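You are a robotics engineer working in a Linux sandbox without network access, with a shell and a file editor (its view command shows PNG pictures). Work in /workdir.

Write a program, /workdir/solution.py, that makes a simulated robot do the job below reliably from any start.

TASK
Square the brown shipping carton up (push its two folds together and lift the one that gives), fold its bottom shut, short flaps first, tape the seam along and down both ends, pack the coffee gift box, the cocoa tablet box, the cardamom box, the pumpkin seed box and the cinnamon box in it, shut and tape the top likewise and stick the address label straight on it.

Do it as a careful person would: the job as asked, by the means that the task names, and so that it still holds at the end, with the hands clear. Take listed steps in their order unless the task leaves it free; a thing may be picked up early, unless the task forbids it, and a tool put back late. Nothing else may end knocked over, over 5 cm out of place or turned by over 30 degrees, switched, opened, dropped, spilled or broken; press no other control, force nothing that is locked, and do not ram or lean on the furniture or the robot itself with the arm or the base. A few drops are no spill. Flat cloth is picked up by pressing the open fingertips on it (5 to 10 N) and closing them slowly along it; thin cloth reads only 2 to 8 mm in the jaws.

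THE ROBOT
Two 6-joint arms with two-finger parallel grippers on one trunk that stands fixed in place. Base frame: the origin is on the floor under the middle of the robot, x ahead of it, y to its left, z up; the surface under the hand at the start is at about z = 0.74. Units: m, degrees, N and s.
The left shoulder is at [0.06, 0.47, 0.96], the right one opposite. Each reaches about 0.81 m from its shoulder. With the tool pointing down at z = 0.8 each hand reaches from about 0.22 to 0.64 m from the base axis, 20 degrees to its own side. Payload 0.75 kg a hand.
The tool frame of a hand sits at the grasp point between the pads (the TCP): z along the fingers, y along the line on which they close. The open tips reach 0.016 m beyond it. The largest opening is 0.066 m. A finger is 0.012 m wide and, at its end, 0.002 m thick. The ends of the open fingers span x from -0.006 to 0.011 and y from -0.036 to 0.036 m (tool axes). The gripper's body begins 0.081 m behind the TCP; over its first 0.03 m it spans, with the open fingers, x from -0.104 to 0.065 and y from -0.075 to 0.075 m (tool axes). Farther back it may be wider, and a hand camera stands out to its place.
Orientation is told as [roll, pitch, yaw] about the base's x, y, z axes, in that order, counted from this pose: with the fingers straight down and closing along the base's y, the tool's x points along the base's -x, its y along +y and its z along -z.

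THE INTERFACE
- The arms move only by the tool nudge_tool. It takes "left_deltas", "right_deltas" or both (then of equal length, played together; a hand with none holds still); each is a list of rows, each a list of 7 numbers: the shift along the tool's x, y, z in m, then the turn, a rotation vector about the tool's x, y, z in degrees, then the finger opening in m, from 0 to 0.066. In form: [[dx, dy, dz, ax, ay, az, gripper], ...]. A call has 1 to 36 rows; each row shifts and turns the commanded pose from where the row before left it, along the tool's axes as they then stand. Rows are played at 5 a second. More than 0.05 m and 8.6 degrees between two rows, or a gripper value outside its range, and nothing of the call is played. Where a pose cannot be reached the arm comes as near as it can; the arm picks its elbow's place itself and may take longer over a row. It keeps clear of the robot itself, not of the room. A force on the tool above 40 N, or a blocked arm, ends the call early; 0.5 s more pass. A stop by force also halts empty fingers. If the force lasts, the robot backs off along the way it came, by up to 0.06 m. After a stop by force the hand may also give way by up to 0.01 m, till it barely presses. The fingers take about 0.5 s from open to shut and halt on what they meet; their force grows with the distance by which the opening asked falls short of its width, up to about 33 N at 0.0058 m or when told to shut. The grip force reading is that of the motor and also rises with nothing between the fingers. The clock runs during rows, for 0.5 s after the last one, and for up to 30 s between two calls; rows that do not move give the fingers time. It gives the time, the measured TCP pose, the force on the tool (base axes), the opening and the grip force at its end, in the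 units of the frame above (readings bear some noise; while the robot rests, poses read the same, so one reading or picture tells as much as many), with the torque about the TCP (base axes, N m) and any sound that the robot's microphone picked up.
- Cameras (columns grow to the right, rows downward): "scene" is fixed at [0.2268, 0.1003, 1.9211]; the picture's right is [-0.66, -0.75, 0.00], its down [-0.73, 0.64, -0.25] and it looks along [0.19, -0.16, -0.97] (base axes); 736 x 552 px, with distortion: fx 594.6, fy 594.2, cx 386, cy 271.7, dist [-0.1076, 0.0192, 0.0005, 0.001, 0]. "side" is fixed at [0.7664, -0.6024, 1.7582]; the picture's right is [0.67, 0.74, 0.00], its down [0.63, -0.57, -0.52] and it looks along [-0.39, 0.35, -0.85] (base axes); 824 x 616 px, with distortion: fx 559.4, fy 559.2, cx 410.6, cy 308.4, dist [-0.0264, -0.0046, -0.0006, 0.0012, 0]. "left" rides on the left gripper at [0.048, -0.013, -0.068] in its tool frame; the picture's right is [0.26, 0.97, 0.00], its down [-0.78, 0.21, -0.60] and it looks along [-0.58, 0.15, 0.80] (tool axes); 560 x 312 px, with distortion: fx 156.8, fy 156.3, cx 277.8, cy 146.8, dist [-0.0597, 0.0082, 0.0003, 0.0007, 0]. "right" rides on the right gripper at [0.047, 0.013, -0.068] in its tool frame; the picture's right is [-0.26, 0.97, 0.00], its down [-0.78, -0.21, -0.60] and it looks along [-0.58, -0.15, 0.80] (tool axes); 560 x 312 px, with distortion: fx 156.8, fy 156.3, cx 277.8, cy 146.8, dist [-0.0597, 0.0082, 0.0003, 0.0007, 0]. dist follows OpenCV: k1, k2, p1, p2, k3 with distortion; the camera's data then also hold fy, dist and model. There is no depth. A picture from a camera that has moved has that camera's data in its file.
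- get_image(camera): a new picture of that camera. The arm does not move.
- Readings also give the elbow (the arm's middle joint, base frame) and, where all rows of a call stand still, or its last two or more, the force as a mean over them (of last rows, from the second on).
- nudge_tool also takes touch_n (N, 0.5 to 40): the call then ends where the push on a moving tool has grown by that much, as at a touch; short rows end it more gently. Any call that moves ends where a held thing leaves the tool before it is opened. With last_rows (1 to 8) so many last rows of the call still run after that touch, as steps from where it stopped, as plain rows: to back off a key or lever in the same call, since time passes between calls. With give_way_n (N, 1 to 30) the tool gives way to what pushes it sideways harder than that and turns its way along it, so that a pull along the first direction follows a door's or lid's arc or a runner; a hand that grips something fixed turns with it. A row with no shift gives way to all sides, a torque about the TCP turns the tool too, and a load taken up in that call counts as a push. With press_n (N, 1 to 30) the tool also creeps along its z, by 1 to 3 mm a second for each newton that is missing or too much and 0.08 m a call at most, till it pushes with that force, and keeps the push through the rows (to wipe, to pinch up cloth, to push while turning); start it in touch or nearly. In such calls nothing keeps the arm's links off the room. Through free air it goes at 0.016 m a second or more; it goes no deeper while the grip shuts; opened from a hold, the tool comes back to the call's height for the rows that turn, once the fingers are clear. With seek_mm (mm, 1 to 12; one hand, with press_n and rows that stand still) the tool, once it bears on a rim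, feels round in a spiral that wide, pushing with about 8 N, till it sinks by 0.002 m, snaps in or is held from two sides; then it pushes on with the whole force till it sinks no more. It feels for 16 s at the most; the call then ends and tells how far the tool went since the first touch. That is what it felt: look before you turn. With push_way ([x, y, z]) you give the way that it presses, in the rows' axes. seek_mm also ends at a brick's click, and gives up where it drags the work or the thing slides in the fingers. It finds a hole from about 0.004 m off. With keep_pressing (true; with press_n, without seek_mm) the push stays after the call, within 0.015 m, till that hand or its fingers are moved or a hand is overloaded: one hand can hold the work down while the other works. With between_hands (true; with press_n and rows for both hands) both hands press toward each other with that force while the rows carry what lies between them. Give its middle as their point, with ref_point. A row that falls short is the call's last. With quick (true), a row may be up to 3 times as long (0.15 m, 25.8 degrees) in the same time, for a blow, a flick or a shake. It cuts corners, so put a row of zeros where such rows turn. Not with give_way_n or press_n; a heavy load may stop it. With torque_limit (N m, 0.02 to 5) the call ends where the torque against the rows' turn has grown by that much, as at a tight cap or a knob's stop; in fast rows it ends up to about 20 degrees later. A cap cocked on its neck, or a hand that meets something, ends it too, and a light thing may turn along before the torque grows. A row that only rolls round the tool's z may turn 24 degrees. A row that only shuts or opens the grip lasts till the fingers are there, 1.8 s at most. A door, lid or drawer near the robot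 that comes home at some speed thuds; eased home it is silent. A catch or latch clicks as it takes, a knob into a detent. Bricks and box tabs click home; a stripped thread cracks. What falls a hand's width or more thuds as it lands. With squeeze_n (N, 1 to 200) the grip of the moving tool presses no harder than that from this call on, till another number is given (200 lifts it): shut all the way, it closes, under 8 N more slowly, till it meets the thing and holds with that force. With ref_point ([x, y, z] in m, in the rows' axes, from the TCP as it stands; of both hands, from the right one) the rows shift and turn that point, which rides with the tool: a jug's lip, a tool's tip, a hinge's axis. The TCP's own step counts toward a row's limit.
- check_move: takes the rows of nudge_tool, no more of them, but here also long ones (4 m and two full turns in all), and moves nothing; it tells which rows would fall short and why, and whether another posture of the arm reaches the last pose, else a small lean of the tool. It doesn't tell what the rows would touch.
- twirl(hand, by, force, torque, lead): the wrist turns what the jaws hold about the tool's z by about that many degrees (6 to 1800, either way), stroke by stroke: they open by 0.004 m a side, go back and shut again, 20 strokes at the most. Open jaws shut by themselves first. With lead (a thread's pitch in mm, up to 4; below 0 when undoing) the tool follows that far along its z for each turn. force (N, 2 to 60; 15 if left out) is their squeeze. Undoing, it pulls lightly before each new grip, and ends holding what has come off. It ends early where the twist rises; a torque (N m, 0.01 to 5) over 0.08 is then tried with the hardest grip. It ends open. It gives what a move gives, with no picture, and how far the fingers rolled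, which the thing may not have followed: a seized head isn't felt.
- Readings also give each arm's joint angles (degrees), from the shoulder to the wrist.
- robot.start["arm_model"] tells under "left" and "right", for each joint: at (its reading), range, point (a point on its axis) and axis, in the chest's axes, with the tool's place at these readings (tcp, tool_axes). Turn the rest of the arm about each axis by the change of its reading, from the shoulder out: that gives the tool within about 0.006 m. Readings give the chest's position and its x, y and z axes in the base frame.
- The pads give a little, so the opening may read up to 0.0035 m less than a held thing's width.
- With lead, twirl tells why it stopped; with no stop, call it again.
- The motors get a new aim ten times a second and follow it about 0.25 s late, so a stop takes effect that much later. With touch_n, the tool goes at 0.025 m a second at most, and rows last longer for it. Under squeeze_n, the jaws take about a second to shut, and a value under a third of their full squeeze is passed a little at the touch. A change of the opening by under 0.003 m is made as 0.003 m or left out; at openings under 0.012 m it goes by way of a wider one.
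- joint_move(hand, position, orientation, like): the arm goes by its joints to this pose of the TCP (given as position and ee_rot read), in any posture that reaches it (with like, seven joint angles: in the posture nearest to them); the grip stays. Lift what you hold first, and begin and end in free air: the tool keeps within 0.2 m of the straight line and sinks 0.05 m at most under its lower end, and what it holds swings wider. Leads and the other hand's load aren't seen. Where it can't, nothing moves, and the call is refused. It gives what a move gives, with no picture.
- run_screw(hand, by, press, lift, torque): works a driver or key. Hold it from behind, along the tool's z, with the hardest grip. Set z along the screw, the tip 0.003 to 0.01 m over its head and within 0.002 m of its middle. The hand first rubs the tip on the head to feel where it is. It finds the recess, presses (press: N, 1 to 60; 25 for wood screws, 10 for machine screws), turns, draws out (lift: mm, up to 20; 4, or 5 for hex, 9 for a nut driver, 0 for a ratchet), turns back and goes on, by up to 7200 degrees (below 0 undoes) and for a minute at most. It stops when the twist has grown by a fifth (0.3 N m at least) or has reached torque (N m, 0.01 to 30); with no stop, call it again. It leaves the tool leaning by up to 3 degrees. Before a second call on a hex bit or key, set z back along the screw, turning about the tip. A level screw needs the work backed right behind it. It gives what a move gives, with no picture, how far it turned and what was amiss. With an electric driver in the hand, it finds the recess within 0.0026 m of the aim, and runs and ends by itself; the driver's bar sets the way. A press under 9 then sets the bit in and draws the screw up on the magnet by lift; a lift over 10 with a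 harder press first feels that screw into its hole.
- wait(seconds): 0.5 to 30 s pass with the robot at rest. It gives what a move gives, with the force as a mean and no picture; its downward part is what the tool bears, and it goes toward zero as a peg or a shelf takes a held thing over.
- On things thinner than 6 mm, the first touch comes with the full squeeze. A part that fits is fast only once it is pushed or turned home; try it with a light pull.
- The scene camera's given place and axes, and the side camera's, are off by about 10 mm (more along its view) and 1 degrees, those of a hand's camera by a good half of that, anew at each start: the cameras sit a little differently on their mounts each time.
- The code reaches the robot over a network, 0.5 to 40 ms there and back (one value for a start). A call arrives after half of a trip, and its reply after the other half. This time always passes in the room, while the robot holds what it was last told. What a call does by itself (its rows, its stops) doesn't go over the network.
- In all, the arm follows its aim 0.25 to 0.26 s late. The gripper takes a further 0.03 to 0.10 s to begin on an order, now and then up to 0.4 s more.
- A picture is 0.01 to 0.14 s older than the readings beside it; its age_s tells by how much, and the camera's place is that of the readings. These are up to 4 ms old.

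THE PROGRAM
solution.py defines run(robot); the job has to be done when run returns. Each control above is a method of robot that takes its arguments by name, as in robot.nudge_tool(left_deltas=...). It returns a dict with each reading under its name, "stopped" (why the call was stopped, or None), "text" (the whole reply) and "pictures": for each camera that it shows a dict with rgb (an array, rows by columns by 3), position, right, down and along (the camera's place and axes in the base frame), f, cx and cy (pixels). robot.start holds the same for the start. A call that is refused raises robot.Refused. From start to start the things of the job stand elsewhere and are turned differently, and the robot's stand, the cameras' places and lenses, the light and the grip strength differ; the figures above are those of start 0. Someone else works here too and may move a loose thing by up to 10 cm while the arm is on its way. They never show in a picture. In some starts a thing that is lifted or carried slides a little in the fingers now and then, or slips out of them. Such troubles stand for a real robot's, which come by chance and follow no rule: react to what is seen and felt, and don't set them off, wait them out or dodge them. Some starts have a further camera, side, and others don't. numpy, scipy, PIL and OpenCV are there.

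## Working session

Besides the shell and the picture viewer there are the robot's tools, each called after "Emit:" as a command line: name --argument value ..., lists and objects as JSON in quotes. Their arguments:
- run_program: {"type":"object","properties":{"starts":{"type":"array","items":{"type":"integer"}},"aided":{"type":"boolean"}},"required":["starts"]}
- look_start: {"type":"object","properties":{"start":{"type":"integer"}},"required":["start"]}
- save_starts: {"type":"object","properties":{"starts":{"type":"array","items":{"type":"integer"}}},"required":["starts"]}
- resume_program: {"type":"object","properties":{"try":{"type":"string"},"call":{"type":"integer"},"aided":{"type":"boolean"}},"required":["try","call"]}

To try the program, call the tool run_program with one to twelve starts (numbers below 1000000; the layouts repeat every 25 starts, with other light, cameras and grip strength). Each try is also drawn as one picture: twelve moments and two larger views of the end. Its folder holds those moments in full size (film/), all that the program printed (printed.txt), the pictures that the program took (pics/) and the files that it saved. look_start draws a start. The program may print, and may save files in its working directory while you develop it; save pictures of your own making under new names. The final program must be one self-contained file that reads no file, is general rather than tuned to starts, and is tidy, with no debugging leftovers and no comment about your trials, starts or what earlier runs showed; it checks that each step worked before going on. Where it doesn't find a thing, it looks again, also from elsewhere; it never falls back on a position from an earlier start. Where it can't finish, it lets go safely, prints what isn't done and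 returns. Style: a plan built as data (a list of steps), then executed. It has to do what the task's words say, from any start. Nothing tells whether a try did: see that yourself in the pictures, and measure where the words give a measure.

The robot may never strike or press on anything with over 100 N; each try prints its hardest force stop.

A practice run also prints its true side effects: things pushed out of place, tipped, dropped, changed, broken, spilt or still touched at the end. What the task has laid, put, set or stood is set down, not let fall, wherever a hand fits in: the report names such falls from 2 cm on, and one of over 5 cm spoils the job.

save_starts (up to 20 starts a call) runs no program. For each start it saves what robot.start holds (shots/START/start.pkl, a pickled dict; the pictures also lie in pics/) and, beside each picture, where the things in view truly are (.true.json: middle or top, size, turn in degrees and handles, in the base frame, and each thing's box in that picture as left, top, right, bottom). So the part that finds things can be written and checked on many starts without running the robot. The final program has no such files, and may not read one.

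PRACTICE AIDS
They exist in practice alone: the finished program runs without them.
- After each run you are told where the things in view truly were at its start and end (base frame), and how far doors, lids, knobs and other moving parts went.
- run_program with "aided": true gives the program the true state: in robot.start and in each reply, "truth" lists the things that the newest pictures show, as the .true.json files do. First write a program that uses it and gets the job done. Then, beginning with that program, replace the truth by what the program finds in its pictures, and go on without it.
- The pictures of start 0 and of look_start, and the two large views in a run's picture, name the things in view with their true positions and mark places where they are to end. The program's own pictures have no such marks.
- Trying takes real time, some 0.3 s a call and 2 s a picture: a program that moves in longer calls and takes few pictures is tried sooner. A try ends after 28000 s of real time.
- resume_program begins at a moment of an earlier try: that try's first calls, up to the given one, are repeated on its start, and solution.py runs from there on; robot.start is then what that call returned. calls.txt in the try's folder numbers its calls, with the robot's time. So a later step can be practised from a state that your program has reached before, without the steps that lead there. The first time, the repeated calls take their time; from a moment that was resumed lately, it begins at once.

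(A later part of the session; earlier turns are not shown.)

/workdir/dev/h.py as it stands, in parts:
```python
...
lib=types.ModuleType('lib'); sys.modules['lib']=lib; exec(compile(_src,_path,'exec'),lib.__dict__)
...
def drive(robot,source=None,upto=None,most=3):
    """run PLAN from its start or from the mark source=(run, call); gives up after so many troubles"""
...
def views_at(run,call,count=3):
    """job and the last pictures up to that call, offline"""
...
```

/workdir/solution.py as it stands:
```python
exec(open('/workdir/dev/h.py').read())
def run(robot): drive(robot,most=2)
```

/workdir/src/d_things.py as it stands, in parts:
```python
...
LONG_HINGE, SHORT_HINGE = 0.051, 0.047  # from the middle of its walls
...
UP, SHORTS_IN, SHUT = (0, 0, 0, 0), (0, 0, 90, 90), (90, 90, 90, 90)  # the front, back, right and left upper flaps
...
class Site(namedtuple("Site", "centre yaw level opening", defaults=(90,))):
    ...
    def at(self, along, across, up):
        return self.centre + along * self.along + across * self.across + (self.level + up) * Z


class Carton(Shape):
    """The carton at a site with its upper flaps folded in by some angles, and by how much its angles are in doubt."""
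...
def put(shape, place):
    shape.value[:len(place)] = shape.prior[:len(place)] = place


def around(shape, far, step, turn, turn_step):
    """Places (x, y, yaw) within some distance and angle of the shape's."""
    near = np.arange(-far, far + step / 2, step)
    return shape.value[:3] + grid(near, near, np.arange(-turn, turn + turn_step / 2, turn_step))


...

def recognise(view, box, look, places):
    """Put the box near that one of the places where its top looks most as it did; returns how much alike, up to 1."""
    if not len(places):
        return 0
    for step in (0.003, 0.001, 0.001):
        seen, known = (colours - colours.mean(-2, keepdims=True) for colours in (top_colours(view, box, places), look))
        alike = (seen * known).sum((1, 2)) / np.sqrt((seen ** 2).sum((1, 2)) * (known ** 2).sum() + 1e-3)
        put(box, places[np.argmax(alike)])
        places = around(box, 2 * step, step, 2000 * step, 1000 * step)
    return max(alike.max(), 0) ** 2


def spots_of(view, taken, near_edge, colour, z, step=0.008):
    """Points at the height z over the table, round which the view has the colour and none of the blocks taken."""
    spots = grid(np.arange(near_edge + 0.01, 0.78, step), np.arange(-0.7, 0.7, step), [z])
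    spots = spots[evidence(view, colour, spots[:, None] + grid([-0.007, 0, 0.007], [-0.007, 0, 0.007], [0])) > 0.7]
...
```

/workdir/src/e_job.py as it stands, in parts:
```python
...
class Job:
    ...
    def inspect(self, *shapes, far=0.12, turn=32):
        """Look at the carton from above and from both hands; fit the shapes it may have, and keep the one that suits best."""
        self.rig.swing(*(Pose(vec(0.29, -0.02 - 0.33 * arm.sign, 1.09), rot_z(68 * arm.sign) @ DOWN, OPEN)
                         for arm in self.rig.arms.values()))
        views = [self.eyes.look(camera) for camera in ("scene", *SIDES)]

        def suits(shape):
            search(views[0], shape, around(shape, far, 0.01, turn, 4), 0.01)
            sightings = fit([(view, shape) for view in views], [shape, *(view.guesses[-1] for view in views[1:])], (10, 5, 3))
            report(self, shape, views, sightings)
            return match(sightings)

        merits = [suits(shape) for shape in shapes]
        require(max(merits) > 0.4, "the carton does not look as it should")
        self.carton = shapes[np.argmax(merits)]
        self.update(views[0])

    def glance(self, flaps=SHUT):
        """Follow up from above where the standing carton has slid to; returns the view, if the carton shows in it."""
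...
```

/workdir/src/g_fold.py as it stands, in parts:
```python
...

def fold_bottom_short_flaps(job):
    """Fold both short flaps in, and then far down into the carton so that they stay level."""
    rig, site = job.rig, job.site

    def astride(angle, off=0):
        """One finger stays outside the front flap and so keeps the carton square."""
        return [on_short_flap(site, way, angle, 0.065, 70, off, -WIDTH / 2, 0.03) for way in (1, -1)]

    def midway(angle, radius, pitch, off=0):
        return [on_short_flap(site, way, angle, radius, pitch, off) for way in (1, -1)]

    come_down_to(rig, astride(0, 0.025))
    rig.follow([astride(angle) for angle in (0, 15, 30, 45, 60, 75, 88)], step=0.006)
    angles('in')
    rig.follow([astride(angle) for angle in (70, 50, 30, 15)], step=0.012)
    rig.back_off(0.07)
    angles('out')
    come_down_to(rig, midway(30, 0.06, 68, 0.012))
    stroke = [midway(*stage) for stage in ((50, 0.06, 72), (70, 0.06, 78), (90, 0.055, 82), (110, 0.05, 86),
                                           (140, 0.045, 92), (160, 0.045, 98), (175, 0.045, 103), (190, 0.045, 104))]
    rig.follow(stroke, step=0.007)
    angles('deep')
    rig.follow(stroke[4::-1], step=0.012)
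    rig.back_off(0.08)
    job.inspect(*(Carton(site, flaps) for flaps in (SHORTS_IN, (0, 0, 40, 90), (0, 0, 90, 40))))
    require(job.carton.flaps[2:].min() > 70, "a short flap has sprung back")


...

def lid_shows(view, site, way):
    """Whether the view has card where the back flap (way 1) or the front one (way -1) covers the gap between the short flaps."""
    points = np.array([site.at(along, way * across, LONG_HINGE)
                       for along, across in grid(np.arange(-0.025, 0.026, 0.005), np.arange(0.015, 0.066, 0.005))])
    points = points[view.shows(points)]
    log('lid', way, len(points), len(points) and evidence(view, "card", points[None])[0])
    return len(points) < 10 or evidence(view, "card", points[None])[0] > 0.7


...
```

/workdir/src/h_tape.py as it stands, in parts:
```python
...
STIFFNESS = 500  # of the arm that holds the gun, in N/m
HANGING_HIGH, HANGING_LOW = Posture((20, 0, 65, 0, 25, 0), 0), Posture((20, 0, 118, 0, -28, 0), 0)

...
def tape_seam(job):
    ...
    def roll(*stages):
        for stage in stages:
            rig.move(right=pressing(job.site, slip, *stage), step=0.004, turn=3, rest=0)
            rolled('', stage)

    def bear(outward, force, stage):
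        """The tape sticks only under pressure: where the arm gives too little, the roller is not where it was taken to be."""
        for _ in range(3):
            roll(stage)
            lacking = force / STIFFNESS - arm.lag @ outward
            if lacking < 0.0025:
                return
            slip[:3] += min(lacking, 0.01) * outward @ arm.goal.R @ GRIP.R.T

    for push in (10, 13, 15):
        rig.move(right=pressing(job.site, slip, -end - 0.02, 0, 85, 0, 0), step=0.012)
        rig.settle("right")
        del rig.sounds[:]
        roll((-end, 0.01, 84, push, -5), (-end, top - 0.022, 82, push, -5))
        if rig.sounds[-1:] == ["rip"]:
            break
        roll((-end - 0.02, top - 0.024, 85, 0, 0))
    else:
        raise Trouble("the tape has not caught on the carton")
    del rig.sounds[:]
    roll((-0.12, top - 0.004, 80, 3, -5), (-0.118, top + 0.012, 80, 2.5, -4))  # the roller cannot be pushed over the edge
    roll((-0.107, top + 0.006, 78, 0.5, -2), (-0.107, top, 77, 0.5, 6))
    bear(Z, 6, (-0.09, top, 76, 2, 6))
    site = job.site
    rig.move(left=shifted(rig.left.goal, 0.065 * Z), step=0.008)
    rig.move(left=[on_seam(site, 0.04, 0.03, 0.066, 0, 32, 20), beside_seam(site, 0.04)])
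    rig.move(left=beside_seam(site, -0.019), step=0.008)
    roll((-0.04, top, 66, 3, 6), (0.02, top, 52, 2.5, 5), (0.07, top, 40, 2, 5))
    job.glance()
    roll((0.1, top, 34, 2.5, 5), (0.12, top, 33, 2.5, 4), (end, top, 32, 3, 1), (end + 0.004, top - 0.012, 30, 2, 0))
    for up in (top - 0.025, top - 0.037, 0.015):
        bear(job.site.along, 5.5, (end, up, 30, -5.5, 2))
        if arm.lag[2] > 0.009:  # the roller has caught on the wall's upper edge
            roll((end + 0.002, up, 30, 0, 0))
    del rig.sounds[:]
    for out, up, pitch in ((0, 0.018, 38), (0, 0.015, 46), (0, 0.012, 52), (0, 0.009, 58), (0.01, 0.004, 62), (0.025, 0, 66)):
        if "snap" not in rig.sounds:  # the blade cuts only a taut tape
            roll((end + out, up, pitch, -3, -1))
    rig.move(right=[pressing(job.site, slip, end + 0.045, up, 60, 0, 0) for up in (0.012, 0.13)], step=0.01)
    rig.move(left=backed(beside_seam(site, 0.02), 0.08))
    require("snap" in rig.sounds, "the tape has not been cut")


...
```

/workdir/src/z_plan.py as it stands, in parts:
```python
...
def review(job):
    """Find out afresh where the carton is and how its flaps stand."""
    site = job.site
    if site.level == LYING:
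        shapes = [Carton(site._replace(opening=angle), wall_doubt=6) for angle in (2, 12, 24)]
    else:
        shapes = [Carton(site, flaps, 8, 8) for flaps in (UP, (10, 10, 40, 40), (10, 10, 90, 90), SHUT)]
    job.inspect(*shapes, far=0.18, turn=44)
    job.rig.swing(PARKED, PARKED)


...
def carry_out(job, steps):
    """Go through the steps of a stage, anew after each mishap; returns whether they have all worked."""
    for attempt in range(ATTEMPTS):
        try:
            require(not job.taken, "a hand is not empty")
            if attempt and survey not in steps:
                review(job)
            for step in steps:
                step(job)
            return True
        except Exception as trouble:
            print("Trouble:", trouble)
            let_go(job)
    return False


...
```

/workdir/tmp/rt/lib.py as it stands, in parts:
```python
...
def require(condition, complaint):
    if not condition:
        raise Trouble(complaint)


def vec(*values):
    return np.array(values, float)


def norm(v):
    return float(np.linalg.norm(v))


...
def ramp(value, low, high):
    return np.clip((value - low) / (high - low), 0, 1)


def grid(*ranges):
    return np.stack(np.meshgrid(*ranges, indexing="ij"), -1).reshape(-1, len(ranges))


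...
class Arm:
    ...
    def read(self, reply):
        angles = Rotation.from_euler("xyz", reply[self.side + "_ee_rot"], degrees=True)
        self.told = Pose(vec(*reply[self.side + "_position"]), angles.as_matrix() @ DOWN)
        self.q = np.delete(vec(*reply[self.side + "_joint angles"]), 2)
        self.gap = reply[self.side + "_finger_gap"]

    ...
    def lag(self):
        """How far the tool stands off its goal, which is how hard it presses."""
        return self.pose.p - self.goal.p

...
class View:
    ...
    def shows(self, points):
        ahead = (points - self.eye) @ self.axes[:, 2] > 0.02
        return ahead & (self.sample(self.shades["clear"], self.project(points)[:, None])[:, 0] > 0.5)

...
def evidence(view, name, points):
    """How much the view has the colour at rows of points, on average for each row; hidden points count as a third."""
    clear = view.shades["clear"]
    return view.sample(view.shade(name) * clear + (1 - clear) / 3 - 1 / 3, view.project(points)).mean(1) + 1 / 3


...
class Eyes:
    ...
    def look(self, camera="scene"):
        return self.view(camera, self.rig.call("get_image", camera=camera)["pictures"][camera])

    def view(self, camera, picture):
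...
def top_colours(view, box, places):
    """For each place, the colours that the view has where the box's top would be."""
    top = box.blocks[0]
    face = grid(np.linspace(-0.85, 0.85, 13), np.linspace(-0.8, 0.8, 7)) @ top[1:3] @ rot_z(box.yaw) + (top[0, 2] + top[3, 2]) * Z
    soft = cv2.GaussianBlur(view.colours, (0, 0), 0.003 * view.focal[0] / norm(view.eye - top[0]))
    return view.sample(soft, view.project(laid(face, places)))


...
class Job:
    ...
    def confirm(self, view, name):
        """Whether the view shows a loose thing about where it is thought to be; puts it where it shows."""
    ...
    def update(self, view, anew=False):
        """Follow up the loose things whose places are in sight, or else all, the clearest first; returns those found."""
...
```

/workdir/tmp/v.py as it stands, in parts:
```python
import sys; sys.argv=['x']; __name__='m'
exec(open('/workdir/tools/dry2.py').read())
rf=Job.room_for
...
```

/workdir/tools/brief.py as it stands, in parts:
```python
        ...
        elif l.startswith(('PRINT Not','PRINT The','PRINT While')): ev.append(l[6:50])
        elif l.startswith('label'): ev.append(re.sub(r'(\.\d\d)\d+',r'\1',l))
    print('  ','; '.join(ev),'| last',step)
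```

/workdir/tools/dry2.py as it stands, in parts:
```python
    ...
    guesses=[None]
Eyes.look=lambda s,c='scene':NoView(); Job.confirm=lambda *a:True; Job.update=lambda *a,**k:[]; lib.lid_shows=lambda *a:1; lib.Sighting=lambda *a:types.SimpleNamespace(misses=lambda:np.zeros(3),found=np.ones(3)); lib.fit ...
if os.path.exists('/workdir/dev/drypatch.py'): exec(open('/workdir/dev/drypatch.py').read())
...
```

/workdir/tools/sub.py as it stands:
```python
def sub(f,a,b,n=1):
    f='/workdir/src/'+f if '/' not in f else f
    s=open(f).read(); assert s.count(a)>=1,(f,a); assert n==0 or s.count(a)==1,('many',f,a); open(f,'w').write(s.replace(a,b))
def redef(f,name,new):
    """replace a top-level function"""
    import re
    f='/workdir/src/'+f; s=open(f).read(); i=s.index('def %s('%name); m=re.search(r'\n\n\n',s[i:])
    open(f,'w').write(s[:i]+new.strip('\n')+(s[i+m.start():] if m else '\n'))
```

View /workdir/tmp/m.png

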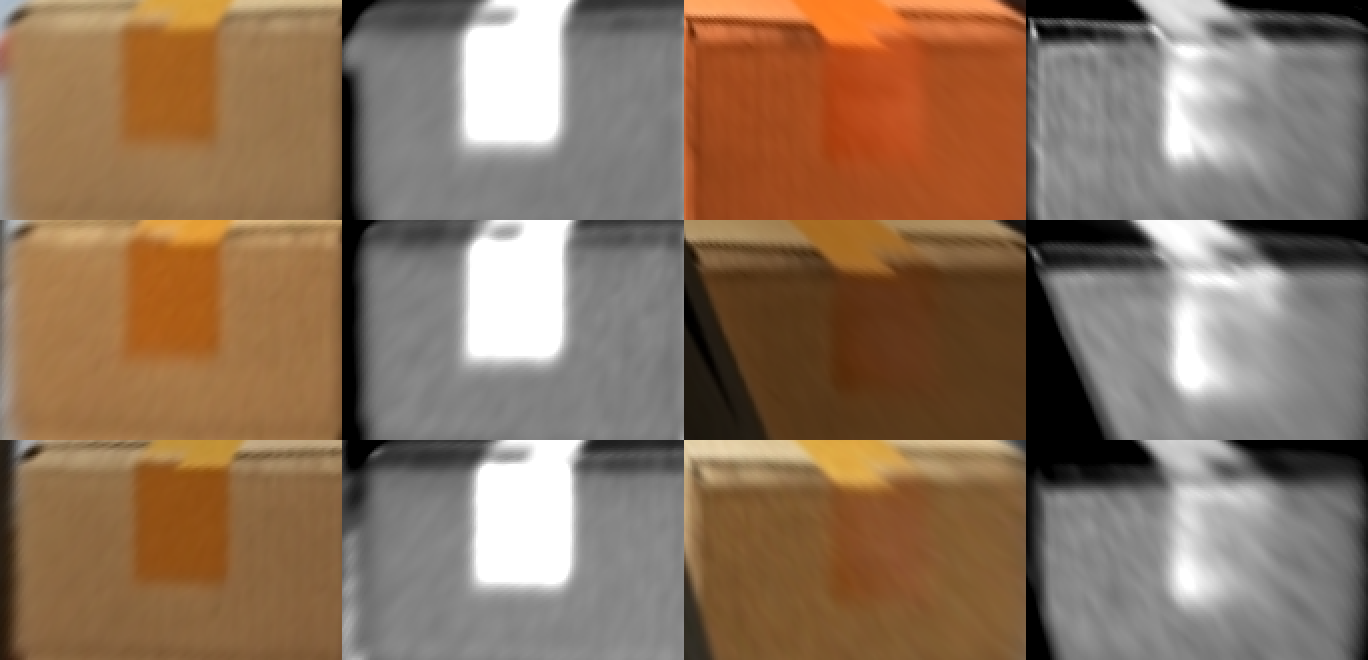

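```bash
cd /workdir; cat > tmp/t.py <<'EOF'
exec(open('/workdir/dev/h.py').read())
lib.confirmed=lambda *a:None
for call,n in ((219,'coffee gift box'),(239,'cocoa tablet box'),(258,'cardamom box'),(277,'pumpkin seed box'),(292,'pumpkin seed box')):
    job,V=views_at('095_start4',call,1); v=V[0]; sh=job.loose[n]
    if v.arm: job.confirm(v,n)
    else: job.update(v)
    a,b=top_colours(v,sh,sh.value[None,:3])[0],job.looks[n]
    print(call,n[:4],a.mean(0).round(2),b.mean(0).round(2),a.std(0).round(2),b.std(0).round(2))
    if not v.arm:
        sh=job.loose['cinnamon box']; a,b=top_colours(v,sh,sh.value[None,:3])[0],job.looks['cinnamon box']; print('cinn',a.mean(0).round(2),b.mean(0).round(2),a.std(0).round(2),b.std(0).round(2))
EOF
python tmp/t.py
```

```text
219 coff [-0.13 -0.29  0.33] [-0.11 -0.3   0.07] [0.21 0.19 0.3 ] [0.19 0.18 0.27]
239 coco [ 0.34 -0.28 -0.14] [ 0.35 -0.26 -0.18] [0.21 0.15 0.53] [0.18 0.12 0.4 ]
258 card [-0.24 -0.15  0.14] [-0.21 -0.14  0.08] [0.26 0.12 0.25] [0.22 0.1  0.19]
277 pump [ 0.07 -0.62 -0.07] [ 0.11 -0.44  0.16] [0.1  0.47 0.21] [0.08 0.3  0.14]
292 pump [ 0.18 -0.24 -0.2 ] [ 0.11 -0.44  0.16] [0.13 0.18 0.08] [0.08 0.3  0.14]
cinn [ 0.36 -0.38  0.08] [ 0.35 -0.37  0.07] [0.18 0.14 0.16] [0.18 0.14 0.16]
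```

```bash
cd /workdir; cat > tmp/e.py <<'EOF'
exec(open('/workdir/tools/sub.py').read())
redef('d_things.py','recognise','''
def recognise(view, box, look, places):
    """Put the box near that one of the places where its top looks most as it did from above; returns how much alike, up to 1."""
    if not len(places):
        return 0
    for step in (0.003, 0.001, 0.001):
        colours = top_colours(view, box, places)
        seen, known = colours - colours.mean(1, keepdims=True), look - look.mean(0)
        alike = (seen * known).sum((1, 2)) / np.sqrt((seen ** 2).sum((1, 2)) * (known ** 2).sum() + 1e-3)
        if not view.arm:
            alike *= ramp(np.linalg.norm((colours - look).mean(1)[:, :2], axis=1), 0.4, 0.08)
        put(box, places[np.argmax(alike)])
        places = around(box, 2 * step, step, 2000 * step, 1000 * step)
    return max(alike.max(), 0) ** 2
''')
sub('g_fold.py','''    job.inspect(*(Carton(site, flaps) for flaps in (SHORTS_IN, (0, 0, 40, 90), (0, 0, 90, 40))))
    require(job.carton.flaps[2:].min() > 70, "a short flap has sprung back")
''','''    view = job.inspect(Carton(site, SHORTS_IN))
    require(all(card_shows(view, job.site, way * np.arange(0.05, 0.066, 0.005), np.arange(-0.05, 0.051, 0.005)) for way in (1, -1)),
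            "a short flap has sprung back")
''')
sub('g_fold.py','''def fold_bottom_short_flaps(job):''','''def card_shows(view, site, alongs, acrosses):
    """Whether the view has card at those places in the carton's upper opening, as far as they are in sight."""
    points = np.array([site.at(along, across, LONG_HINGE) for along, across in grid(alongs, acrosses)])
    points = points[view.shows(points)]
    log('lid', len(points), len(points) and evidence(view, "card", points[None])[0])
    return len(points) < 10 or evidence(view, "card", points[None])[0] > 0.65


def fold_bottom_short_flaps(job):''')
redef('g_fold.py','lid_shows','''
def lid_shows(view, site, way):
    """Whether the back flap (way 1) or the front one (way -1) covers the gap between the short flaps."""
    return card_shows(view, site, np.arange(-0.025, 0.026, 0.005), way * np.arange(0.015, 0.066, 0.005))
''')
sub('e_job.py','''        """Look at the carton from above and from both hands; fit the shapes it may have, and keep the one that suits best."""''','''        """Look at the carton from both hands and from above, and keep the shape that suits best; returns the view from above."""''')
sub('e_job.py','''        self.update(views[0])
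''','''        self.update(views[0])
        return views[0]
''')
sub('/workdir/tools/dry2.py','lib.lid_shows=','lib.card_shows=')
sub('/workdir/tools/brief.py',"elif l.startswith('label')","elif l.startswith('lid') and float(l.split()[-1])<.85 and int(l.split()[1])>9: ev.append(l[:12])\n        elif l.startswith(' confirm') and 'hand' in l and float(l.split()[-1])<.68: ev.append(l)\n        elif l.startswith('label')")
EOF
python tmp/e.py; python tools/dry2.py fold_long_flaps 0 2>&1 | tail -4
```

```text
(no output)
```

Emit:
run_program --starts '[5,7,13]' --aided true

```text
start 5: the program ran to its end; ended at 633 s after 288 calls; force stops 0; side effects: none; picture: runs/096_start5/film.png
truly, at the start (base frame, m): brown shipping carton middle [0.498, 0.154, 0.742], turned -87.0 degrees; coffee gift box middle [0.571, 0.541, 0.76], turned -14.0 degrees; brown shipping carton inside top [0.454, 0.152, 0.828], turned -87.0 degrees; cocoa tablet box middle [0.489, 0.349, 0.758], turned 142.0 degrees; cardamom box middle [0.39, 0.556, 0.755], turned 162.0 degrees; pumpkin seed box middle [0.459, -0.443, 0.756], turned 77.0 degrees; cinnamon box middle [0.622, -0.407, 0.754], turned 111.0 degrees; address label middle [0.63, 0.41, 0.815], turned -90.0 degrees; brown shipping carton back bottom flap middle [0.412, -0.02, 0.752], turned to 0.0 degrees (shut 90.0, open 0.0); brown shipping carton back wall middle [0.506, -0.016, 0.752], turned to 178.0 degrees (shut 90.0, open 0.0); brown shipping carton front bottom flap middle [0.404, 0.15, 0.742], turned to 0.0 degrees (shut 90.0, open 0.0); brown shipping carton left bottom flap middle [0.407, 0.185, 0.749], turned to 0.0 degrees (shut 90.0, open 0.0); brown shipping carton back top flap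 middle [0.599, -0.012, 0.752], turned to 0.0 degrees (shut 90.0, open 0.0); red tape gun middle [0.529, -0.228, 0.769], turned 5.0 degrees; brown shipping carton left wall middle [0.497, 0.189, 0.749], turned to 2.0 degrees (shut 90.0, open 0.0); brown shipping carton left top flap middle [0.587, 0.193, 0.749], turned to 0.0 degrees (shut 90.0, open 0.0)
truly, at the end (base frame, m): brown shipping carton middle [0.407, -0.114, 0.876], turned -19.0 degrees; coffee gift box middle [0.571, 0.541, 0.76], turned -14.0 degrees; brown shipping carton inside top [0.436, -0.032, 0.921], turned -19.0 degrees; cocoa tablet box middle [0.489, 0.349, 0.758], turned 142.0 degrees; cardamom box middle [0.39, 0.556, 0.755], turned 162.0 degrees; pumpkin seed box middle [0.459, -0.443, 0.756], turned 77.0 degrees; cinnamon box middle [0.622, -0.407, 0.754], turned 111.0 degrees; address label middle [0.63, 0.41, 0.815], turned -90.0 degrees
truly, parts that move: brown shipping carton back bottom flap turns from 90 (shut) to 0 (open) degrees: 0 at the start, -4.3 to 90.4 on the way, 90.3 at the end; brown shipping carton back wall turns from 90 (shut) to 0 (open) degrees: 178 at the start, 45 to 178 on the way, 88 at the end; brown shipping carton front bottom flap turns from 90 (shut) to 0 (open) degrees: 0 at the start, -1.5 to 90.3 on the way, 90 at the end; brown shipping carton left bottom flap turns from 90 (shut) to 0 (open) degrees: 0 at the start, -1.2 to 171.9 on the way, 91.5 at the end; brown shipping carton back top flap turns from 90 (shut) to 0 (open) degrees: 0 at the start, -3.5 to 1.7 on the way, 1.7 at the end; brown shipping carton left wall turns from 90 (shut) to 0 (open) degrees: 2 at the start, 2 to 135 on the way, 92 at the end; brown shipping carton left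 top flap turns from 90 (shut) to 0 (open) degrees: 0 at the start, -1.3 to 0 on the way, -0.9 at the end; brown shipping carton front top flap turns from 90 (shut) to 0 (open) degrees: 0 at the start, -0.7 to 4.6 on the way, 0.4 at the end
Trouble: the tape does not run down both ends
Trouble: the tape has not been cut

start 7: the program ran to its end; ended at 1071 s after 469 calls; force stops 0; side effects: none; picture: runs/096_start7/film.png
truly, at the start (base frame, m): coffee gift box middle [0.415, 0.403, 0.76], turned 98.0 degrees; brown shipping carton inside top [0.475, -0.035, 0.828], turned -90.0 degrees; cocoa tablet box middle [0.387, 0.152, 0.758], turned -13.0 degrees; cardamom box middle [0.532, 0.147, 0.755], turned -8.0 degrees; pumpkin seed box middle [0.389, -0.602, 0.756], turned -172.0 degrees; cinnamon box middle [0.543, -0.609, 0.754], turned -14.0 degrees; address label middle [0.63, 0.21, 0.815], turned -90.0 degrees; brown shipping carton left bottom flap middle [0.43, 0.0, 0.749], turned to 0.0 degrees (shut 90.0, open 0.0); brown shipping carton back bottom flap middle [0.426, -0.205, 0.752], turned to 0.0 degrees (shut 90.0, open 0.0); brown shipping carton front bottom flap middle [0.426, -0.035, 0.742], turned to 0.0 degrees (shut 90.0, open 0.0); brown shipping carton right bottom flap middle [0.43, -0.24, 0.745], turned to -0.0 degrees (shut 90.0, open 0.0); brown shipping carton left wall middle [0.52, 0.0, 0.749], turned to 2.0 degrees (shut 90.0, open 0.0); brown shipping carton back wall middle [0.52, -0.205, 0.752], turned to 178.0 degrees (shut 90.0, open 0.0); brown shipping carton right wall middle [0.52, -0.24, 0.745], turned to 2.0 degrees (shut 90.0, open 0.0)
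truly, at the end (base frame, m): brown shipping carton middle [0.398, -0.137, 0.792], turned 157.0 degrees; brown shipping carton inside top [0.432, -0.058, 0.748], turned 157.0 degrees; cocoa tablet box middle [0.368, -0.077, 0.765], turned -115.0 degrees; cardamom box middle [0.407, 0.0, 0.762], turned 69.0 degrees; pumpkin seed box middle [0.501, -0.035, 0.763], turned 68.0 degrees; cinnamon box middle [0.5, -0.018, 0.793], turned 67.0 degrees; address label middle [0.453, -0.023, 0.845], turned -114.0 degrees
truly, parts that move: brown shipping carton left bottom flap turns from 90 (shut) to 0 (open) degrees: 0 at the start, -1.4 to 172 on the way, 89.7 at the end; brown shipping carton back bottom flap turns from 90 (shut) to 0 (open) degrees: 0 at the start, -5.7 to 90.3 on the way, 90 at the end; brown shipping carton front bottom flap turns from 90 (shut) to 0 (open) degrees: 0 at the start, -1.7 to 90.3 on the way, 90 at the end; brown shipping carton right bottom flap turns from 90 (shut) to 0 (open) degrees: -0 at the start, -0.7 to 172 on the way, 89.8 at the end; brown shipping carton left wall turns from 90 (shut) to 0 (open) degrees: 2 at the start, 2 to 135 on the way, 92 at the end; brown shipping carton back wall turns from 90 (shut) to 0 (open) degrees: 178 at the start, 45 to 178 on the way, 88 at the end; brown shipping carton right wall turns from 90 (shut) to 0 (open) degrees: 2 at the start, 2 to 135 on the way, 92 at the end; brown shipping carton left top flap turns from 90 (shut) to 0 (open) degrees: 0 at the start, -1.3 to 106.5 on the way, 89.8 at the end

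start 13: the program ran to its end; ended at 1332 s after 569 calls; force stops 0; side effects: none; picture: runs/096_start13/film.png
truly, at the start (base frame, m): coffee gift box middle [0.339, 0.268, 0.76], turned 8.0 degrees; brown shipping carton inside top [0.388, -0.015, 0.828], turned -109.0 degrees; cocoa tablet box middle [0.626, 0.339, 0.758], turned -89.0 degrees; cardamom box middle [0.311, 0.385, 0.755], turned -66.0 degrees; pumpkin seed box middle [0.418, -0.528, 0.756], turned -98.0 degrees; cinnamon box middle [0.363, -0.645, 0.754], turned -11.0 degrees; address label middle [0.499, 0.223, 0.815], turned -98.0 degrees; brown shipping carton back bottom flap middle [0.286, -0.16, 0.752], turned to 0.0 degrees (shut 90.0, open 0.0); brown shipping carton left bottom flap middle [0.356, 0.033, 0.749], turned to 0.0 degrees (shut 90.0, open 0.0); brown shipping carton back wall middle [0.375, -0.19, 0.752], turned to 178.0 degrees (shut 90.0, open 0.0); brown shipping carton front bottom flap middle [0.341, 0.001, 0.742], turned to 0.0 degrees (shut 90.0, open 0.0); brown shipping carton right wall middle [0.364, -0.224, 0.745], turned to 2.0 degrees (shut 90.0, open 0.0); brown shipping carton left wall middle [0.441, 0.004, 0.749], turned to 2.0 degrees (shut 90.0, open 0.0); brown shipping carton back top flap middle [0.464, -0.221, 0.752], turned to 0.0 degrees (shut 90.0, open 0.0); brown shipping carton right top flap middle [0.449, -0.253, 0.745], turned to -0.0 degrees (shut 90.0, open 0.0); label feeder middle [0.525, 0.219, 0.777], turned -98.0 degrees
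truly, at the end (base frame, m): brown shipping carton middle [0.376, -0.123, 0.792], turned 157.0 degrees; coffee gift box middle [0.445, -0.112, 0.767], turned 71.0 degrees; brown shipping carton inside top [0.41, -0.043, 0.748], turned 157.0 degrees; cocoa tablet box middle [0.346, -0.065, 0.765], turned 66.0 degrees; cardamom box middle [0.387, 0.013, 0.762], turned 68.0 degrees; pumpkin seed box middle [0.48, -0.022, 0.763], turned 67.0 degrees; cinnamon box middle [0.474, -0.034, 0.793], turned -113.0 degrees; address label middle [0.429, -0.01, 0.845], turned -114.0 degrees
truly, parts that move: brown shipping carton back bottom flap turns from 90 (shut) to 0 (open) degrees: 0 at the start, -8.9 to 90.4 on the way, 90 at the end; brown shipping carton left bottom flap turns from 90 (shut) to 0 (open) degrees: 0 at the start, -2.9 to 172 on the way, 89.7 at the end; brown shipping carton back wall turns from 90 (shut) to 0 (open) degrees: 178 at the start, 45 to 178 on the way, 88.1 at the end; brown shipping carton front bottom flap turns from 90 (shut) to 0 (open) degrees: 0 at the start, -1.5 to 90.3 on the way, 90 at the end; brown shipping carton right wall turns from 90 (shut) to 0 (open) degrees: 2 at the start, 2 to 135 on the way, 91.9 at the end; brown shipping carton left wall turns from 90 (shut) to 0 (open) degrees: 2 at the start, 2 to 135 on the way, 91.9 at the end; brown shipping carton back top flap turns from 90 (shut) to 0 (open) degrees: 0 at the start, -1.7 to 90.3 on the way, 90.3 at the end; brown shipping carton right top flap turns from 90 (shut) to 0 (open) degrees: -0 at the start, -0 to 112.2 on the way, 90 at the end
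Trouble: the tape has not been cut
```

```bash
cd /workdir; cat > tools/tape.sh <<'EOF'
#!/bin/bash
# tape.sh run [first stroke] [last stroke] [pattern]
grep -E "measured|want \[|SND|TROUB|orange" runs/$1/log.txt | sed -E 's/ +/ /g; s/\[ /[/g; s/ax \[[^]]*\] //; s/ fl 90 90//; s/gap.*//; s/roller in hand//; s/ want//' | awk -v a=${2:-1} -v b=${3:-9} '/measured/{n++} n>=a && n<=b' | cut -c1-110 | grep -E "measured|SND|TROUB|orange|${4:-.}"
EOF
chmod +x tools/tape.sh; for r in 096_start5 096_start13 096_start7; do echo == $r; tools/tape.sh $r 1 3 '^ [0-9]+ \[1[3-6][0-9] ([0-9]|[1-5][0-9])\]' | sed -E 's/slid \[[^]]*\] [-0-9.]* //' | grep -v "139 15\] 46\|139 9\] 58"; done; grep -h "^label" runs/096*/log.txt
```

```text
== 096_start5
measured [179 30 -4] ['0.36', '0.63'] 138  [175 29 -2] turn [0.3 1.5 -0.2] 
 159 [143 58] 30 true [151 1 54] al 34 lag [-1 -1 4] rips 11
 160 [139 45] 30 true [138 1 49] al 31 lag [12 -2 9] rips 12
 161 [139 33] 30 true [139 2 48] al 30 lag [13 -2 17] rips 12
 162 [141 33] 30 true [139 1 48] al 29 lag [3 -1 10] rips 12
 163 [139 15] 30 true [141 -1 7] al 35 lag [4 -1 7] rips 12
 164 [139 15] 30 true [141 0 1] al 37 lag [7 0 5] rips 12
 165 [139 15] 30 true [140 -1 -5] al 39 lag [6 0 4] rips 12
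 166 [139 18] 38 true [139 -2 -10] al 48 lag [2 0 -8] rips 0
 168 [139 12] 52 true [148 6 -3] al 61 lag [8 1 2] rips 0
 170 [149 4] 62 true [157 6 1] al 70 lag [5 1 12] rips 0
 171 [164 0] 66 true [172 4 -5] al 74 lag [3 1 9] rips 0
SND 172 snap
 orange [0.83 0.82 0.81 0.8 0.77 0.71 0.66 0.58] 1.0
 orange [1.07 0.87 0.06 0. 0.01 0. ] 0.94
 orange [0.23 0.19 0.19 0.2 0.21 0.24] 1.0
TROUBLE 190 check_tape the tape does not run down both ends
measured [187 28 28] ['0.41', '0.53'] 231  [177 28 27] turn [-1.7 -8.9 -0.7] 
SND 243 snap rip
 253 [143 58] 30 true [148 0 62] al 33 lag [-7 -4 11] rips 9
 254 [139 45] 30 true [139 1 41] al 36 lag [-3 -4 13] rips 9
 255 [139 45] 30 true [140 0 31] al 40 lag [-1 -4 12] rips 9
 256 [139 45] 30 true [140 1 20] al 43 lag [0 -4 9] rips 10
 257 [141 45] 30 true [139 2 22] al 44 lag [-5 -4 10] rips 10
 258 [139 33] 30 true [140 5 6] al 47 lag [1 -5 14] rips 11
SND 259 snap
 259 [139 33] 30 true [141 5 0] al 49 lag [4 -4 13] rips 11
 260 [139 33] 30 true [141 5 -2] al 50 lag [9 -4 13] rips 11
 261 [141 33] 30 true [141 1 -3] al 51 lag [-6 -5 11] rips 11
 262 [139 15] 30 true [139 6 -10] al 49 lag [10 -4 20] rips 11
 263 [141 15] 30 true [146 5 -16] al 51 lag [-2 -4 15] rips 11
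 264 [139 18] 38 true [147 7 -7] al 56 lag [9 -3 12] rips 0
 266 [139 12] 52 true [158 12 0] al 70 lag [12 -3 23] rips 0
 268 [149 4] 62 true [170 11 4] al 79 lag [9 -3 33] rips 0
 269 [164 0] 66 true [179 11 1] al 82 lag [5 -2 33] rips 0
TROUBLE 271 tape_seam the tape has not been cut
== 096_start13
measured [180 32 -2] ['0.43', '0.67'] 137  [178 33 -2] turn [0.3 2. 0.3] 
 157 [143 58] 30 true [152 1 48] al 33 lag [-2 3 0] rips 11
 158 [139 45] 30 true [140 1 35] al 32 lag [7 1 2] rips 12
 159 [139 45] 30 true [141 2 33] al 33 lag [9 2 1] rips 12
 160 [139 33] 30 true [140 4 22] al 33 lag [8 2 3] rips 12
 161 [139 33] 30 true [139 2 17] al 34 lag [7 2 0] rips 13
 162 [139 33] 30 true [140 1 10] al 36 lag [8 2 -1] rips 13
 163 [139 15] 30 true [139 0 -5] al 37 lag [8 1 3] rips 13
 164 [139 15] 30 true [138 2 -6] al 38 lag [9 1 4] rips 13
 165 [139 18] 38 true [138 1 -13] al 46 lag [2 2 -12] rips 0
 167 [139 12] 52 true [147 2 -5] al 59 lag [8 2 -1] rips 0
 169 [149 4] 62 true [159 2 -4] al 68 lag [9 2 7] rips 0
 170 [164 0] 66 true [169 2 -8] al 72 lag [3 2 8] rips 0
SND 171 snap
 orange [0.85 0.84 0.86 0.85 0.84 0.83 0.8 0.76] 1.0
 orange [1.08 1.09 1.08 1.09 1.09 1.09] 1.0
 orange [0.46 0.34 0.36 0.37 0.36 0.38] 1.0
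measured [181 32 -8] ['0.64', '0.55'] 382  [177 31 -4] turn [0.5 2.7 -0.3] 
SND 386 rip snap rip
 403 [143 58] 30 true [146 -7 51] al 32 lag [-6 -2 -1] 90 rips 12
 404 [139 45] 30 true [139 -11 37] al 32 lag [5 -1 2] 90 rips 13
 405 [139 45] 30 true [140 -11 26] al 36 lag [5 -2 -1] 90 rips 13
 406 [139 45] 30 true [140 -12 20] al 38 lag [5 -2 -2] 90 rips 13
 407 [139 33] 30 true [139 -15 8] al 40 lag [6 -2 2] 90 rips 13
 408 [139 33] 30 true [140 -16 1] al 42 lag [6 -2 0] 90 rips 13
 409 [139 33] 30 true [139 -17 0] al 43 lag [7 -1 1] 90 rips 13
 410 [139 15] 30 true [141 -18 -22] al 45 lag [6 -2 1] 90 rips 13
 411 [139 15] 30 true [139 -19 -21] al 45 lag [10 -2 2] 90 rips 13
 412 [139 18] 38 true [144 -17 -13] al 52 lag [10 -2 -2] 90 rips 0
 414 [139 12] 52 true [157 -13 -7] al 65 lag [17 -1 9] 90 rips 0
 416 [149 4] 62 true [171 -11 -4] al 75 lag [18 -1 18] 90 rips 0
 417 [164 0] 66 true [176 -10 -8] al 76 lag [15 -1 18] 90 rips 0
TROUBLE 419 tape_seam the tape has not been cut
SND 423 snap
measured [182 32 -4] ['0.50', '0.60'] 477  [179 30 -3] turn [0.4 2.1 -0.4] 
SND 481 rip snap rip
 498 [143 58] 30 true [152 -4 47] al 33 lag [-1 -1 -2] 90 rips 12
 499 [139 45] 30 true [140 -4 44] al 31 lag [10 -1 5] 90 rips 13
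 500 [139 33] 30 true [140 -9 26] al 32 lag [8 0 3] 90 rips 13
 501 [139 33] 30 true [140 -7 26] al 32 lag [10 -1 3] 90 rips 13
SND 502 rip snap rip
 502 [139 15] 30 true [140 -12 4] al 34 lag [7 -1 2] 90 rips 15
 503 [139 15] 30 true [139 -11 2] al 35 lag [9 0 3] 90 rips 15
 504 [139 18] 38 true [139 -12 1] al 42 lag [3 0 -9] 90 rips 0
SND 506 snap
 506 [139 12] 52 true [141 -9 0] al 55 lag [4 0 -5] 90 rips 0
 orange [0.81 0.82 0.81 0.83 0.82 0.8 0.78 0.73] 1.0
 orange [1.06 1.04 1.02 0.98 0.95 0.88] 0.83
 orange [0.51 0.44 0.42 0.42 0.42 0.43] 1.0
== 096_start7
measured [181 31 -6] ['0.66', '0.59'] 143  [177 31 -5] turn [0.8 4. -1. ] 
 164 [143 58] 30 true [151 0 49] al 32 lag [-1 -1 -1] rips 11
 165 [139 45] 30 true [140 -1 41] al 31 lag [10 -1 4] rips 12
 166 [139 33] 30 true [140 -1 30] al 31 lag [9 -2 5] rips 12
 167 [139 15] 30 true [140 -1 11] al 31 lag [9 -1 6] rips 13
 168 [139 18] 38 true [140 -3 6] al 38 lag [5 -1 -9] rips 0
SND 170 snap
 170 [139 12] 52 true [140 -2 1] al 52 lag [6 -1 -8] rips 0
 orange [0.89 0.87 0.87 0.85 0.84 0.82 0.78 0.73] 1.0
 orange [1.15 1.12 1.1 1.12 1.12 1.11] 0.97
 orange [0.54 0.4 0.39 0.38 0.39 0.4 ] 1.0
measured [185 30 -6] ['0.60', '0.52'] 378  [176 31 -3] turn [0.5 2.7 -0.8] 
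SND 382 rip snap rip
 400 [143 58] 30 true [149 -6 44] al 33 lag [-6 -2 -5] 90 rips 11
 401 [139 45] 30 true [140 -5 43] al 30 lag [9 -2 5] 90 rips 12
 402 [139 33] 30 true [140 -10 26] al 32 lag [7 -2 3] 90 rips 13
 403 [139 33] 30 true [141 -9 20] al 34 lag [7 -2 1] 90 rips 13
 404 [139 33] 30 true [141 -11 15] al 35 lag [8 -2 0] 90 rips 14
SND 405 snap rip
 405 [139 15] 30 true [140 -12 -3] al 36 lag [7 -3 2] 90 rips 15
 406 [139 15] 30 true [141 -12 -4] al 37 lag [9 -2 3] 90 rips 15
 407 [139 18] 38 true [140 -14 -8] al 45 lag [1 -1 -10] 90 rips 0
SND 408 snap
 orange [0.85 0.85 0.83 0.82 0.8 0.78 0.73 0.68] 1.0
 orange [1.07 1.07 1.06 1.08 1.07 1.04] 0.86
 orange [0.66 0.58 0.55 0.57 0.55 0.54] 1.0
label 0.9583333333333334 [-2 38] -0.23243775953130807
label 0.9583333333333334 [-3 41] -0.267321986182651
```

```bash
cd /workdir; cat > tmp/e.py <<'EOF'
exec(open('/workdir/tools/sub.py').read())
s=open('/workdir/src/h_tape.py').read()
i=s.index('    def bear(outward'); j=s.index('    for push in (10, 13, 15):')
s=s[:i]+'''    def bear(stage, outward, force, remedy):
        """The tape sticks only under pressure: till the arm gives enough, the gun is taken to have slipped by the remedy."""
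        for _ in range(5):
            roll(stage)
            if arm.lag @ outward > force / STIFFNESS:
                return
            slip[:] += remedy

'''+s[j:]
s=s.replace("bear(Z, 6, (-0.09, top, 76, 2, 6))","bear((-0.09, top, 76, 2, 6), Z, 4.7, SHORTER)")
i=s.index('    for up in (top - 0.025'); j=s.index('    del rig.sounds[:]\n    for out')
s=s[:i]+'''    for up in (0.041, 0.029, 0.014):
        bear((end, up, 30, -5.5, 2), job.site.along, 4.3, DROOPED)
        if arm.lag[2] > 0.011:  # the roller has caught on the wall's upper edge
            roll((end + 0.012, up + 0.005, 30, 0, 0), (end, up, 30, -5.5, 2))
'''+s[j:]
s=s.replace("(0.01, 0.004, 62), (0.025, 0, 66)):","(0.01, 0.004, 62),\n                           (0.025, 0, 66), (0.04, -0.004, 66), (0.055, -0.008, 66)):")
s=s.replace('''HANGING_HIGH, HANGING_LOW''','''SHORTER, DROOPED = vec(-0.004, 0, 0, 0, 0, 0), vec(-0.001, 0, 0, 0, 0, -2.5)  # small shifts and turns of the gun in the fingers
HANGING_HIGH, HANGING_LOW''',1)
open('/workdir/src/h_tape.py','w').write(s)
EOF
python tmp/e.py; grep -H "MARK.*tape_seam" runs/096*/log.txt runs/094_start2*/log.txt
cat > tools/res.sh <<'EOF'
#!/bin/bash
# res.sh run call upto [most]
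printf "exec(open('/workdir/dev/h.py').read())\ndef run(robot): drive(robot,('$1',$2),'$3',${4:-1})\n" > /workdir/solution.py
EOF
chmod +x tools/res.sh; python tools/dry2.py tape_seam 0 | tail -3
```

```text
runs/096_start13/log.txt:MARK 133 tape_seam
runs/096_start13/log.txt:MARK 377 tape_seam
runs/096_start13/log.txt:MARK 473 tape_seam
runs/096_start5/log.txt:MARK 133 tape_seam
runs/096_start5/log.txt:MARK 226 tape_seam
runs/096_start7/log.txt:MARK 138 tape_seam
runs/096_start7/log.txt:MARK 374 tape_seam
runs/094_start22/log.txt:MARK 141 tape_seam
runs/094_start22/log.txt:MARK 228 tape_seam
runs/094_start22/log.txt:MARK 313 tape_seam
runs/094_start24/log.txt:MARK 130 tape_seam
runs/094_start24/log.txt:MARK 221 tape_seam
runs/094_start24/log.txt:MARK 315 tape_seam
tape_seam l speed    -15 start  0 1490 | rig.move(left=[on_seam(site, 0.04, 0.03, 0.066, 0, 32, 20), beside_sea
```

```bash
cd /workdir; tools/res.sh 096_start13 377 check_tape
```

```text
(no output)
```

Emit:
resume_program --try "096_start13" --call 377 --aided true

```text
start 13: the program ran to its end; ended at 974 s after 27 calls; force stops 0; side effects: none; picture: runs/097_start13/film.png
truly, at the start (base frame, m): coffee gift box middle [0.339, 0.268, 0.76], turned 8.0 degrees; brown shipping carton inside top [0.388, -0.015, 0.828], turned -109.0 degrees; cocoa tablet box middle [0.626, 0.339, 0.758], turned -89.0 degrees; cardamom box middle [0.311, 0.385, 0.755], turned -66.0 degrees; pumpkin seed box middle [0.418, -0.528, 0.756], turned -98.0 degrees; cinnamon box middle [0.363, -0.645, 0.754], turned -11.0 degrees; address label middle [0.499, 0.223, 0.815], turned -98.0 degrees; brown shipping carton back bottom flap middle [0.286, -0.16, 0.752], turned to 0.0 degrees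 (shut 90.0, open 0.0); brown shipping carton left bottom flap middle [0.356, 0.033, 0.749], turned to 0.0 degrees (shut 90.0, open 0.0); brown shipping carton back wall middle [0.375, -0.19, 0.752], turned to 178.0 degrees (shut 90.0, open 0.0); brown shipping carton front bottom flap middle [0.341, 0.001, 0.742], turned to 0.0 degrees (shut 90.0, open 0.0); brown shipping carton right wall middle [0.364, -0.224, 0.745], turned to 2.0 degrees (shut 90.0, open 0.0); brown shipping carton left wall middle [0.441, 0.004, 0.749], turned to 2.0 degrees (shut 90.0, open 0.0); brown shipping carton back top flap middle [0.464, -0.221, 0.752], turned to 0.0 degrees (shut 90.0, open 0.0); brown shipping carton right top flap middle [0.449, -0.253, 0.745], turned to -0.0 degrees (shut 90.0, open 0.0); label feeder middle [0.525, 0.219, 0.777], turned -98.0 degrees
truly, at the end (base frame, m): coffee gift box middle [0.448, -0.107, 0.767], turned 73.0 degrees; brown shipping carton inside top [0.41, -0.039, 0.748], turned 159.0 degrees; cocoa tablet box middle [0.347, -0.064, 0.765], turned 68.0 degrees; cardamom box middle [0.385, 0.015, 0.762], turned 70.0 degrees; pumpkin seed box middle [0.479, -0.015, 0.763], turned 69.0 degrees; cinnamon box middle [0.474, -0.028, 0.793], turned -111.0 degrees; address label middle [0.499, 0.223, 0.815], turned -98.0 degrees
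truly, parts that move: brown shipping carton back bottom flap turns from 90 (shut) to 0 (open) degrees: 0 at the start, -8.9 to 90.4 on the way, 90 at the end; brown shipping carton left bottom flap turns from 90 (shut) to 0 (open) degrees: 0 at the start, -2.9 to 172 on the way, 89.7 at the end; brown shipping carton back wall turns from 90 (shut) to 0 (open) degrees: 178 at the start, 45 to 178 on the way, 88.1 at the end; brown shipping carton front bottom flap turns from 90 (shut) to 0 (open) degrees: 0 at the start, -1.5 to 90.3 on the way, 90 at the end; brown shipping carton right wall turns from 90 (shut) to 0 (open) degrees: 2 at the start, 2 to 135 on the way, 91.9 at the end; brown shipping carton left wall turns from 90 (shut) to 0 (open) degrees: 2 at the start, 2 to 135 on the way, 91.9 at the end; brown shipping carton back top flap turns from 90 (shut) to 0 (open) degrees: 0 at the start, -1.7 to 90.3 on the way, 53.1 at the end; brown shipping carton right top flap turns from 90 (shut) to 0 (open) degrees: -0 at the start, -0 to 112.2 on the way, 88.9 at the end
Trouble: a hand is not empty
Trouble: the tape gun does not hang as it should
```

```bash
cd /workdir; tools/res.sh 096_start5 133 check_tape
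```

```text
(no output)
```

Emit:
resume_program --try "096_start5" --call 133 --aided true

```text
start 5: the program ran to its end; ended at 369 s after 28 calls; force stops 0; side effects: none; picture: runs/098_start5/film.png
truly, at the start (base frame, m): brown shipping carton middle [0.498, 0.154, 0.742], turned -87.0 degrees; coffee gift box middle [0.571, 0.541, 0.76], turned -14.0 degrees; brown shipping carton inside top [0.454, 0.152, 0.828], turned -87.0 degrees; cocoa tablet box middle [0.489, 0.349, 0.758], turned 142.0 degrees; cardamom box middle [0.39, 0.556, 0.755], turned 162.0 degrees; pumpkin seed box middle [0.459, -0.443, 0.756], turned 77.0 degrees; cinnamon box middle [0.622, -0.407, 0.754], turned 111.0 degrees; address label middle [0.63, 0.41, 0.815], turned -90.0 degrees; brown shipping carton back bottom flap middle [0.412, -0.02, 0.752], turned to 0.0 degrees (shut 90.0, open 0.0); brown shipping carton back wall middle [0.506, -0.016, 0.752], turned to 178.0 degrees (shut 90.0, open 0.0); brown shipping carton front bottom flap middle [0.404, 0.15, 0.742], turned to 0.0 degrees (shut 90.0, open 0.0); brown shipping carton left bottom flap middle [0.407, 0.185, 0.749], turned to 0.0 degrees (shut 90.0, open 0.0); brown shipping carton back top flap middle [0.599, -0.012, 0.752], turned to 0.0 degrees (shut 90.0, open 0.0); red tape gun middle [0.529, -0.228, 0.769], turned 5.0 degrees; brown shipping carton left wall middle [0.497, 0.189, 0.749], turned to 2.0 degrees (shut 90.0, open 0.0); brown shipping carton left top flap middle [0.587, 0.193, 0.749], turned to 0.0 degrees (shut 90.0, open 0.0)
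truly, at the end (base frame, m): brown shipping carton middle [0.401, -0.113, 0.876], turned -20.0 degrees; coffee gift box middle [0.571, 0.541, 0.76], turned -14.0 degrees; brown shipping carton inside top [0.431, -0.031, 0.921], turned -20.0 degrees; cocoa tablet box middle [0.489, 0.349, 0.758], turned 142.0 degrees; cardamom box middle [0.39, 0.556, 0.755], turned 162.0 degrees; pumpkin seed box middle [0.459, -0.443, 0.756], turned 77.0 degrees; cinnamon box middle [0.622, -0.407, 0.754], turned 111.0 degrees; address label middle [0.63, 0.41, 0.815], turned -90.0 degrees
truly, parts that move: brown shipping carton back bottom flap turns from 90 (shut) to 0 (open) degrees: 0 at the start, -4.3 to 90.3 on the way, 53.4 at the end; brown shipping carton back wall turns from 90 (shut) to 0 (open) degrees: 178 at the start, 45 to 178 on the way, 88 at the end; brown shipping carton front bottom flap turns from 90 (shut) to 0 (open) degrees: 0 at the start, -1.5 to 90.3 on the way, 52.9 at the end; brown shipping carton left bottom flap turns from 90 (shut) to 0 (open) degrees: 0 at the start, -1.2 to 171.9 on the way, 91.6 at the end; brown shipping carton back top flap turns from 90 (shut) to 0 (open) degrees: 0 at the start, -3.5 to 3.9 on the way, -0.1 at the end; brown shipping carton left wall turns from 90 (shut) to 0 (open) degrees: 2 at the start, 2 to 135 on the way, 92 at the end; brown shipping carton left top flap turns from 90 (shut) to 0 (open) degrees: 0 at the start, -1.3 to 0 on the way, -1.2 at the end; brown shipping carton front top flap turns from 90 (shut) to 0 (open) degrees: 0 at the start, 0 to 4.6 on the way, 1.7 at the end
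Trouble: a hand is not empty
Trouble: the tape gun does not hang as it should
```

```bash
cd /workdir; for r in $(ls runs | tail -2); do echo == $r; tools/tape.sh $r 1 3 | sed -E 's/slid \[[^]]*\] [-0-9.]* //'; done
```

```text
== 097_start13
measured [183 31 25] ['0.01', '0.00'] 400  [389 -80 -192] turn [-24.2 -21.9 -73.4] 
TROUBLE 400 tape_seam the tape gun does not hang as it should
== 098_start5
measured [184 31 10] ['0.00', '0.00'] 157  [465 -34 -82] turn [-27.4 -24.8 -72.9] 
TROUBLE 157 tape_seam the tape gun does not hang as it should
```

```bash
cd /workdir; cat > tmp/e.py <<'EOF'
exec(open('/workdir/tools/sub.py').read())
sub('z_plan.py','''            require(not job.taken, "a hand is not empty")
''','')
sub('z_plan.py','''    site = job.site
    if site.level == LYING:''','''    require(not job.taken, "a hand is not empty")
    site = job.site
    if site.level == LYING:''')
EOF
python tmp/e.py; grep -n "not empty" src/z_plan.py; tools/res.sh 096_start13 377 check_tape
```

```text
48:    require(not job.taken, "a hand is not empty")
```

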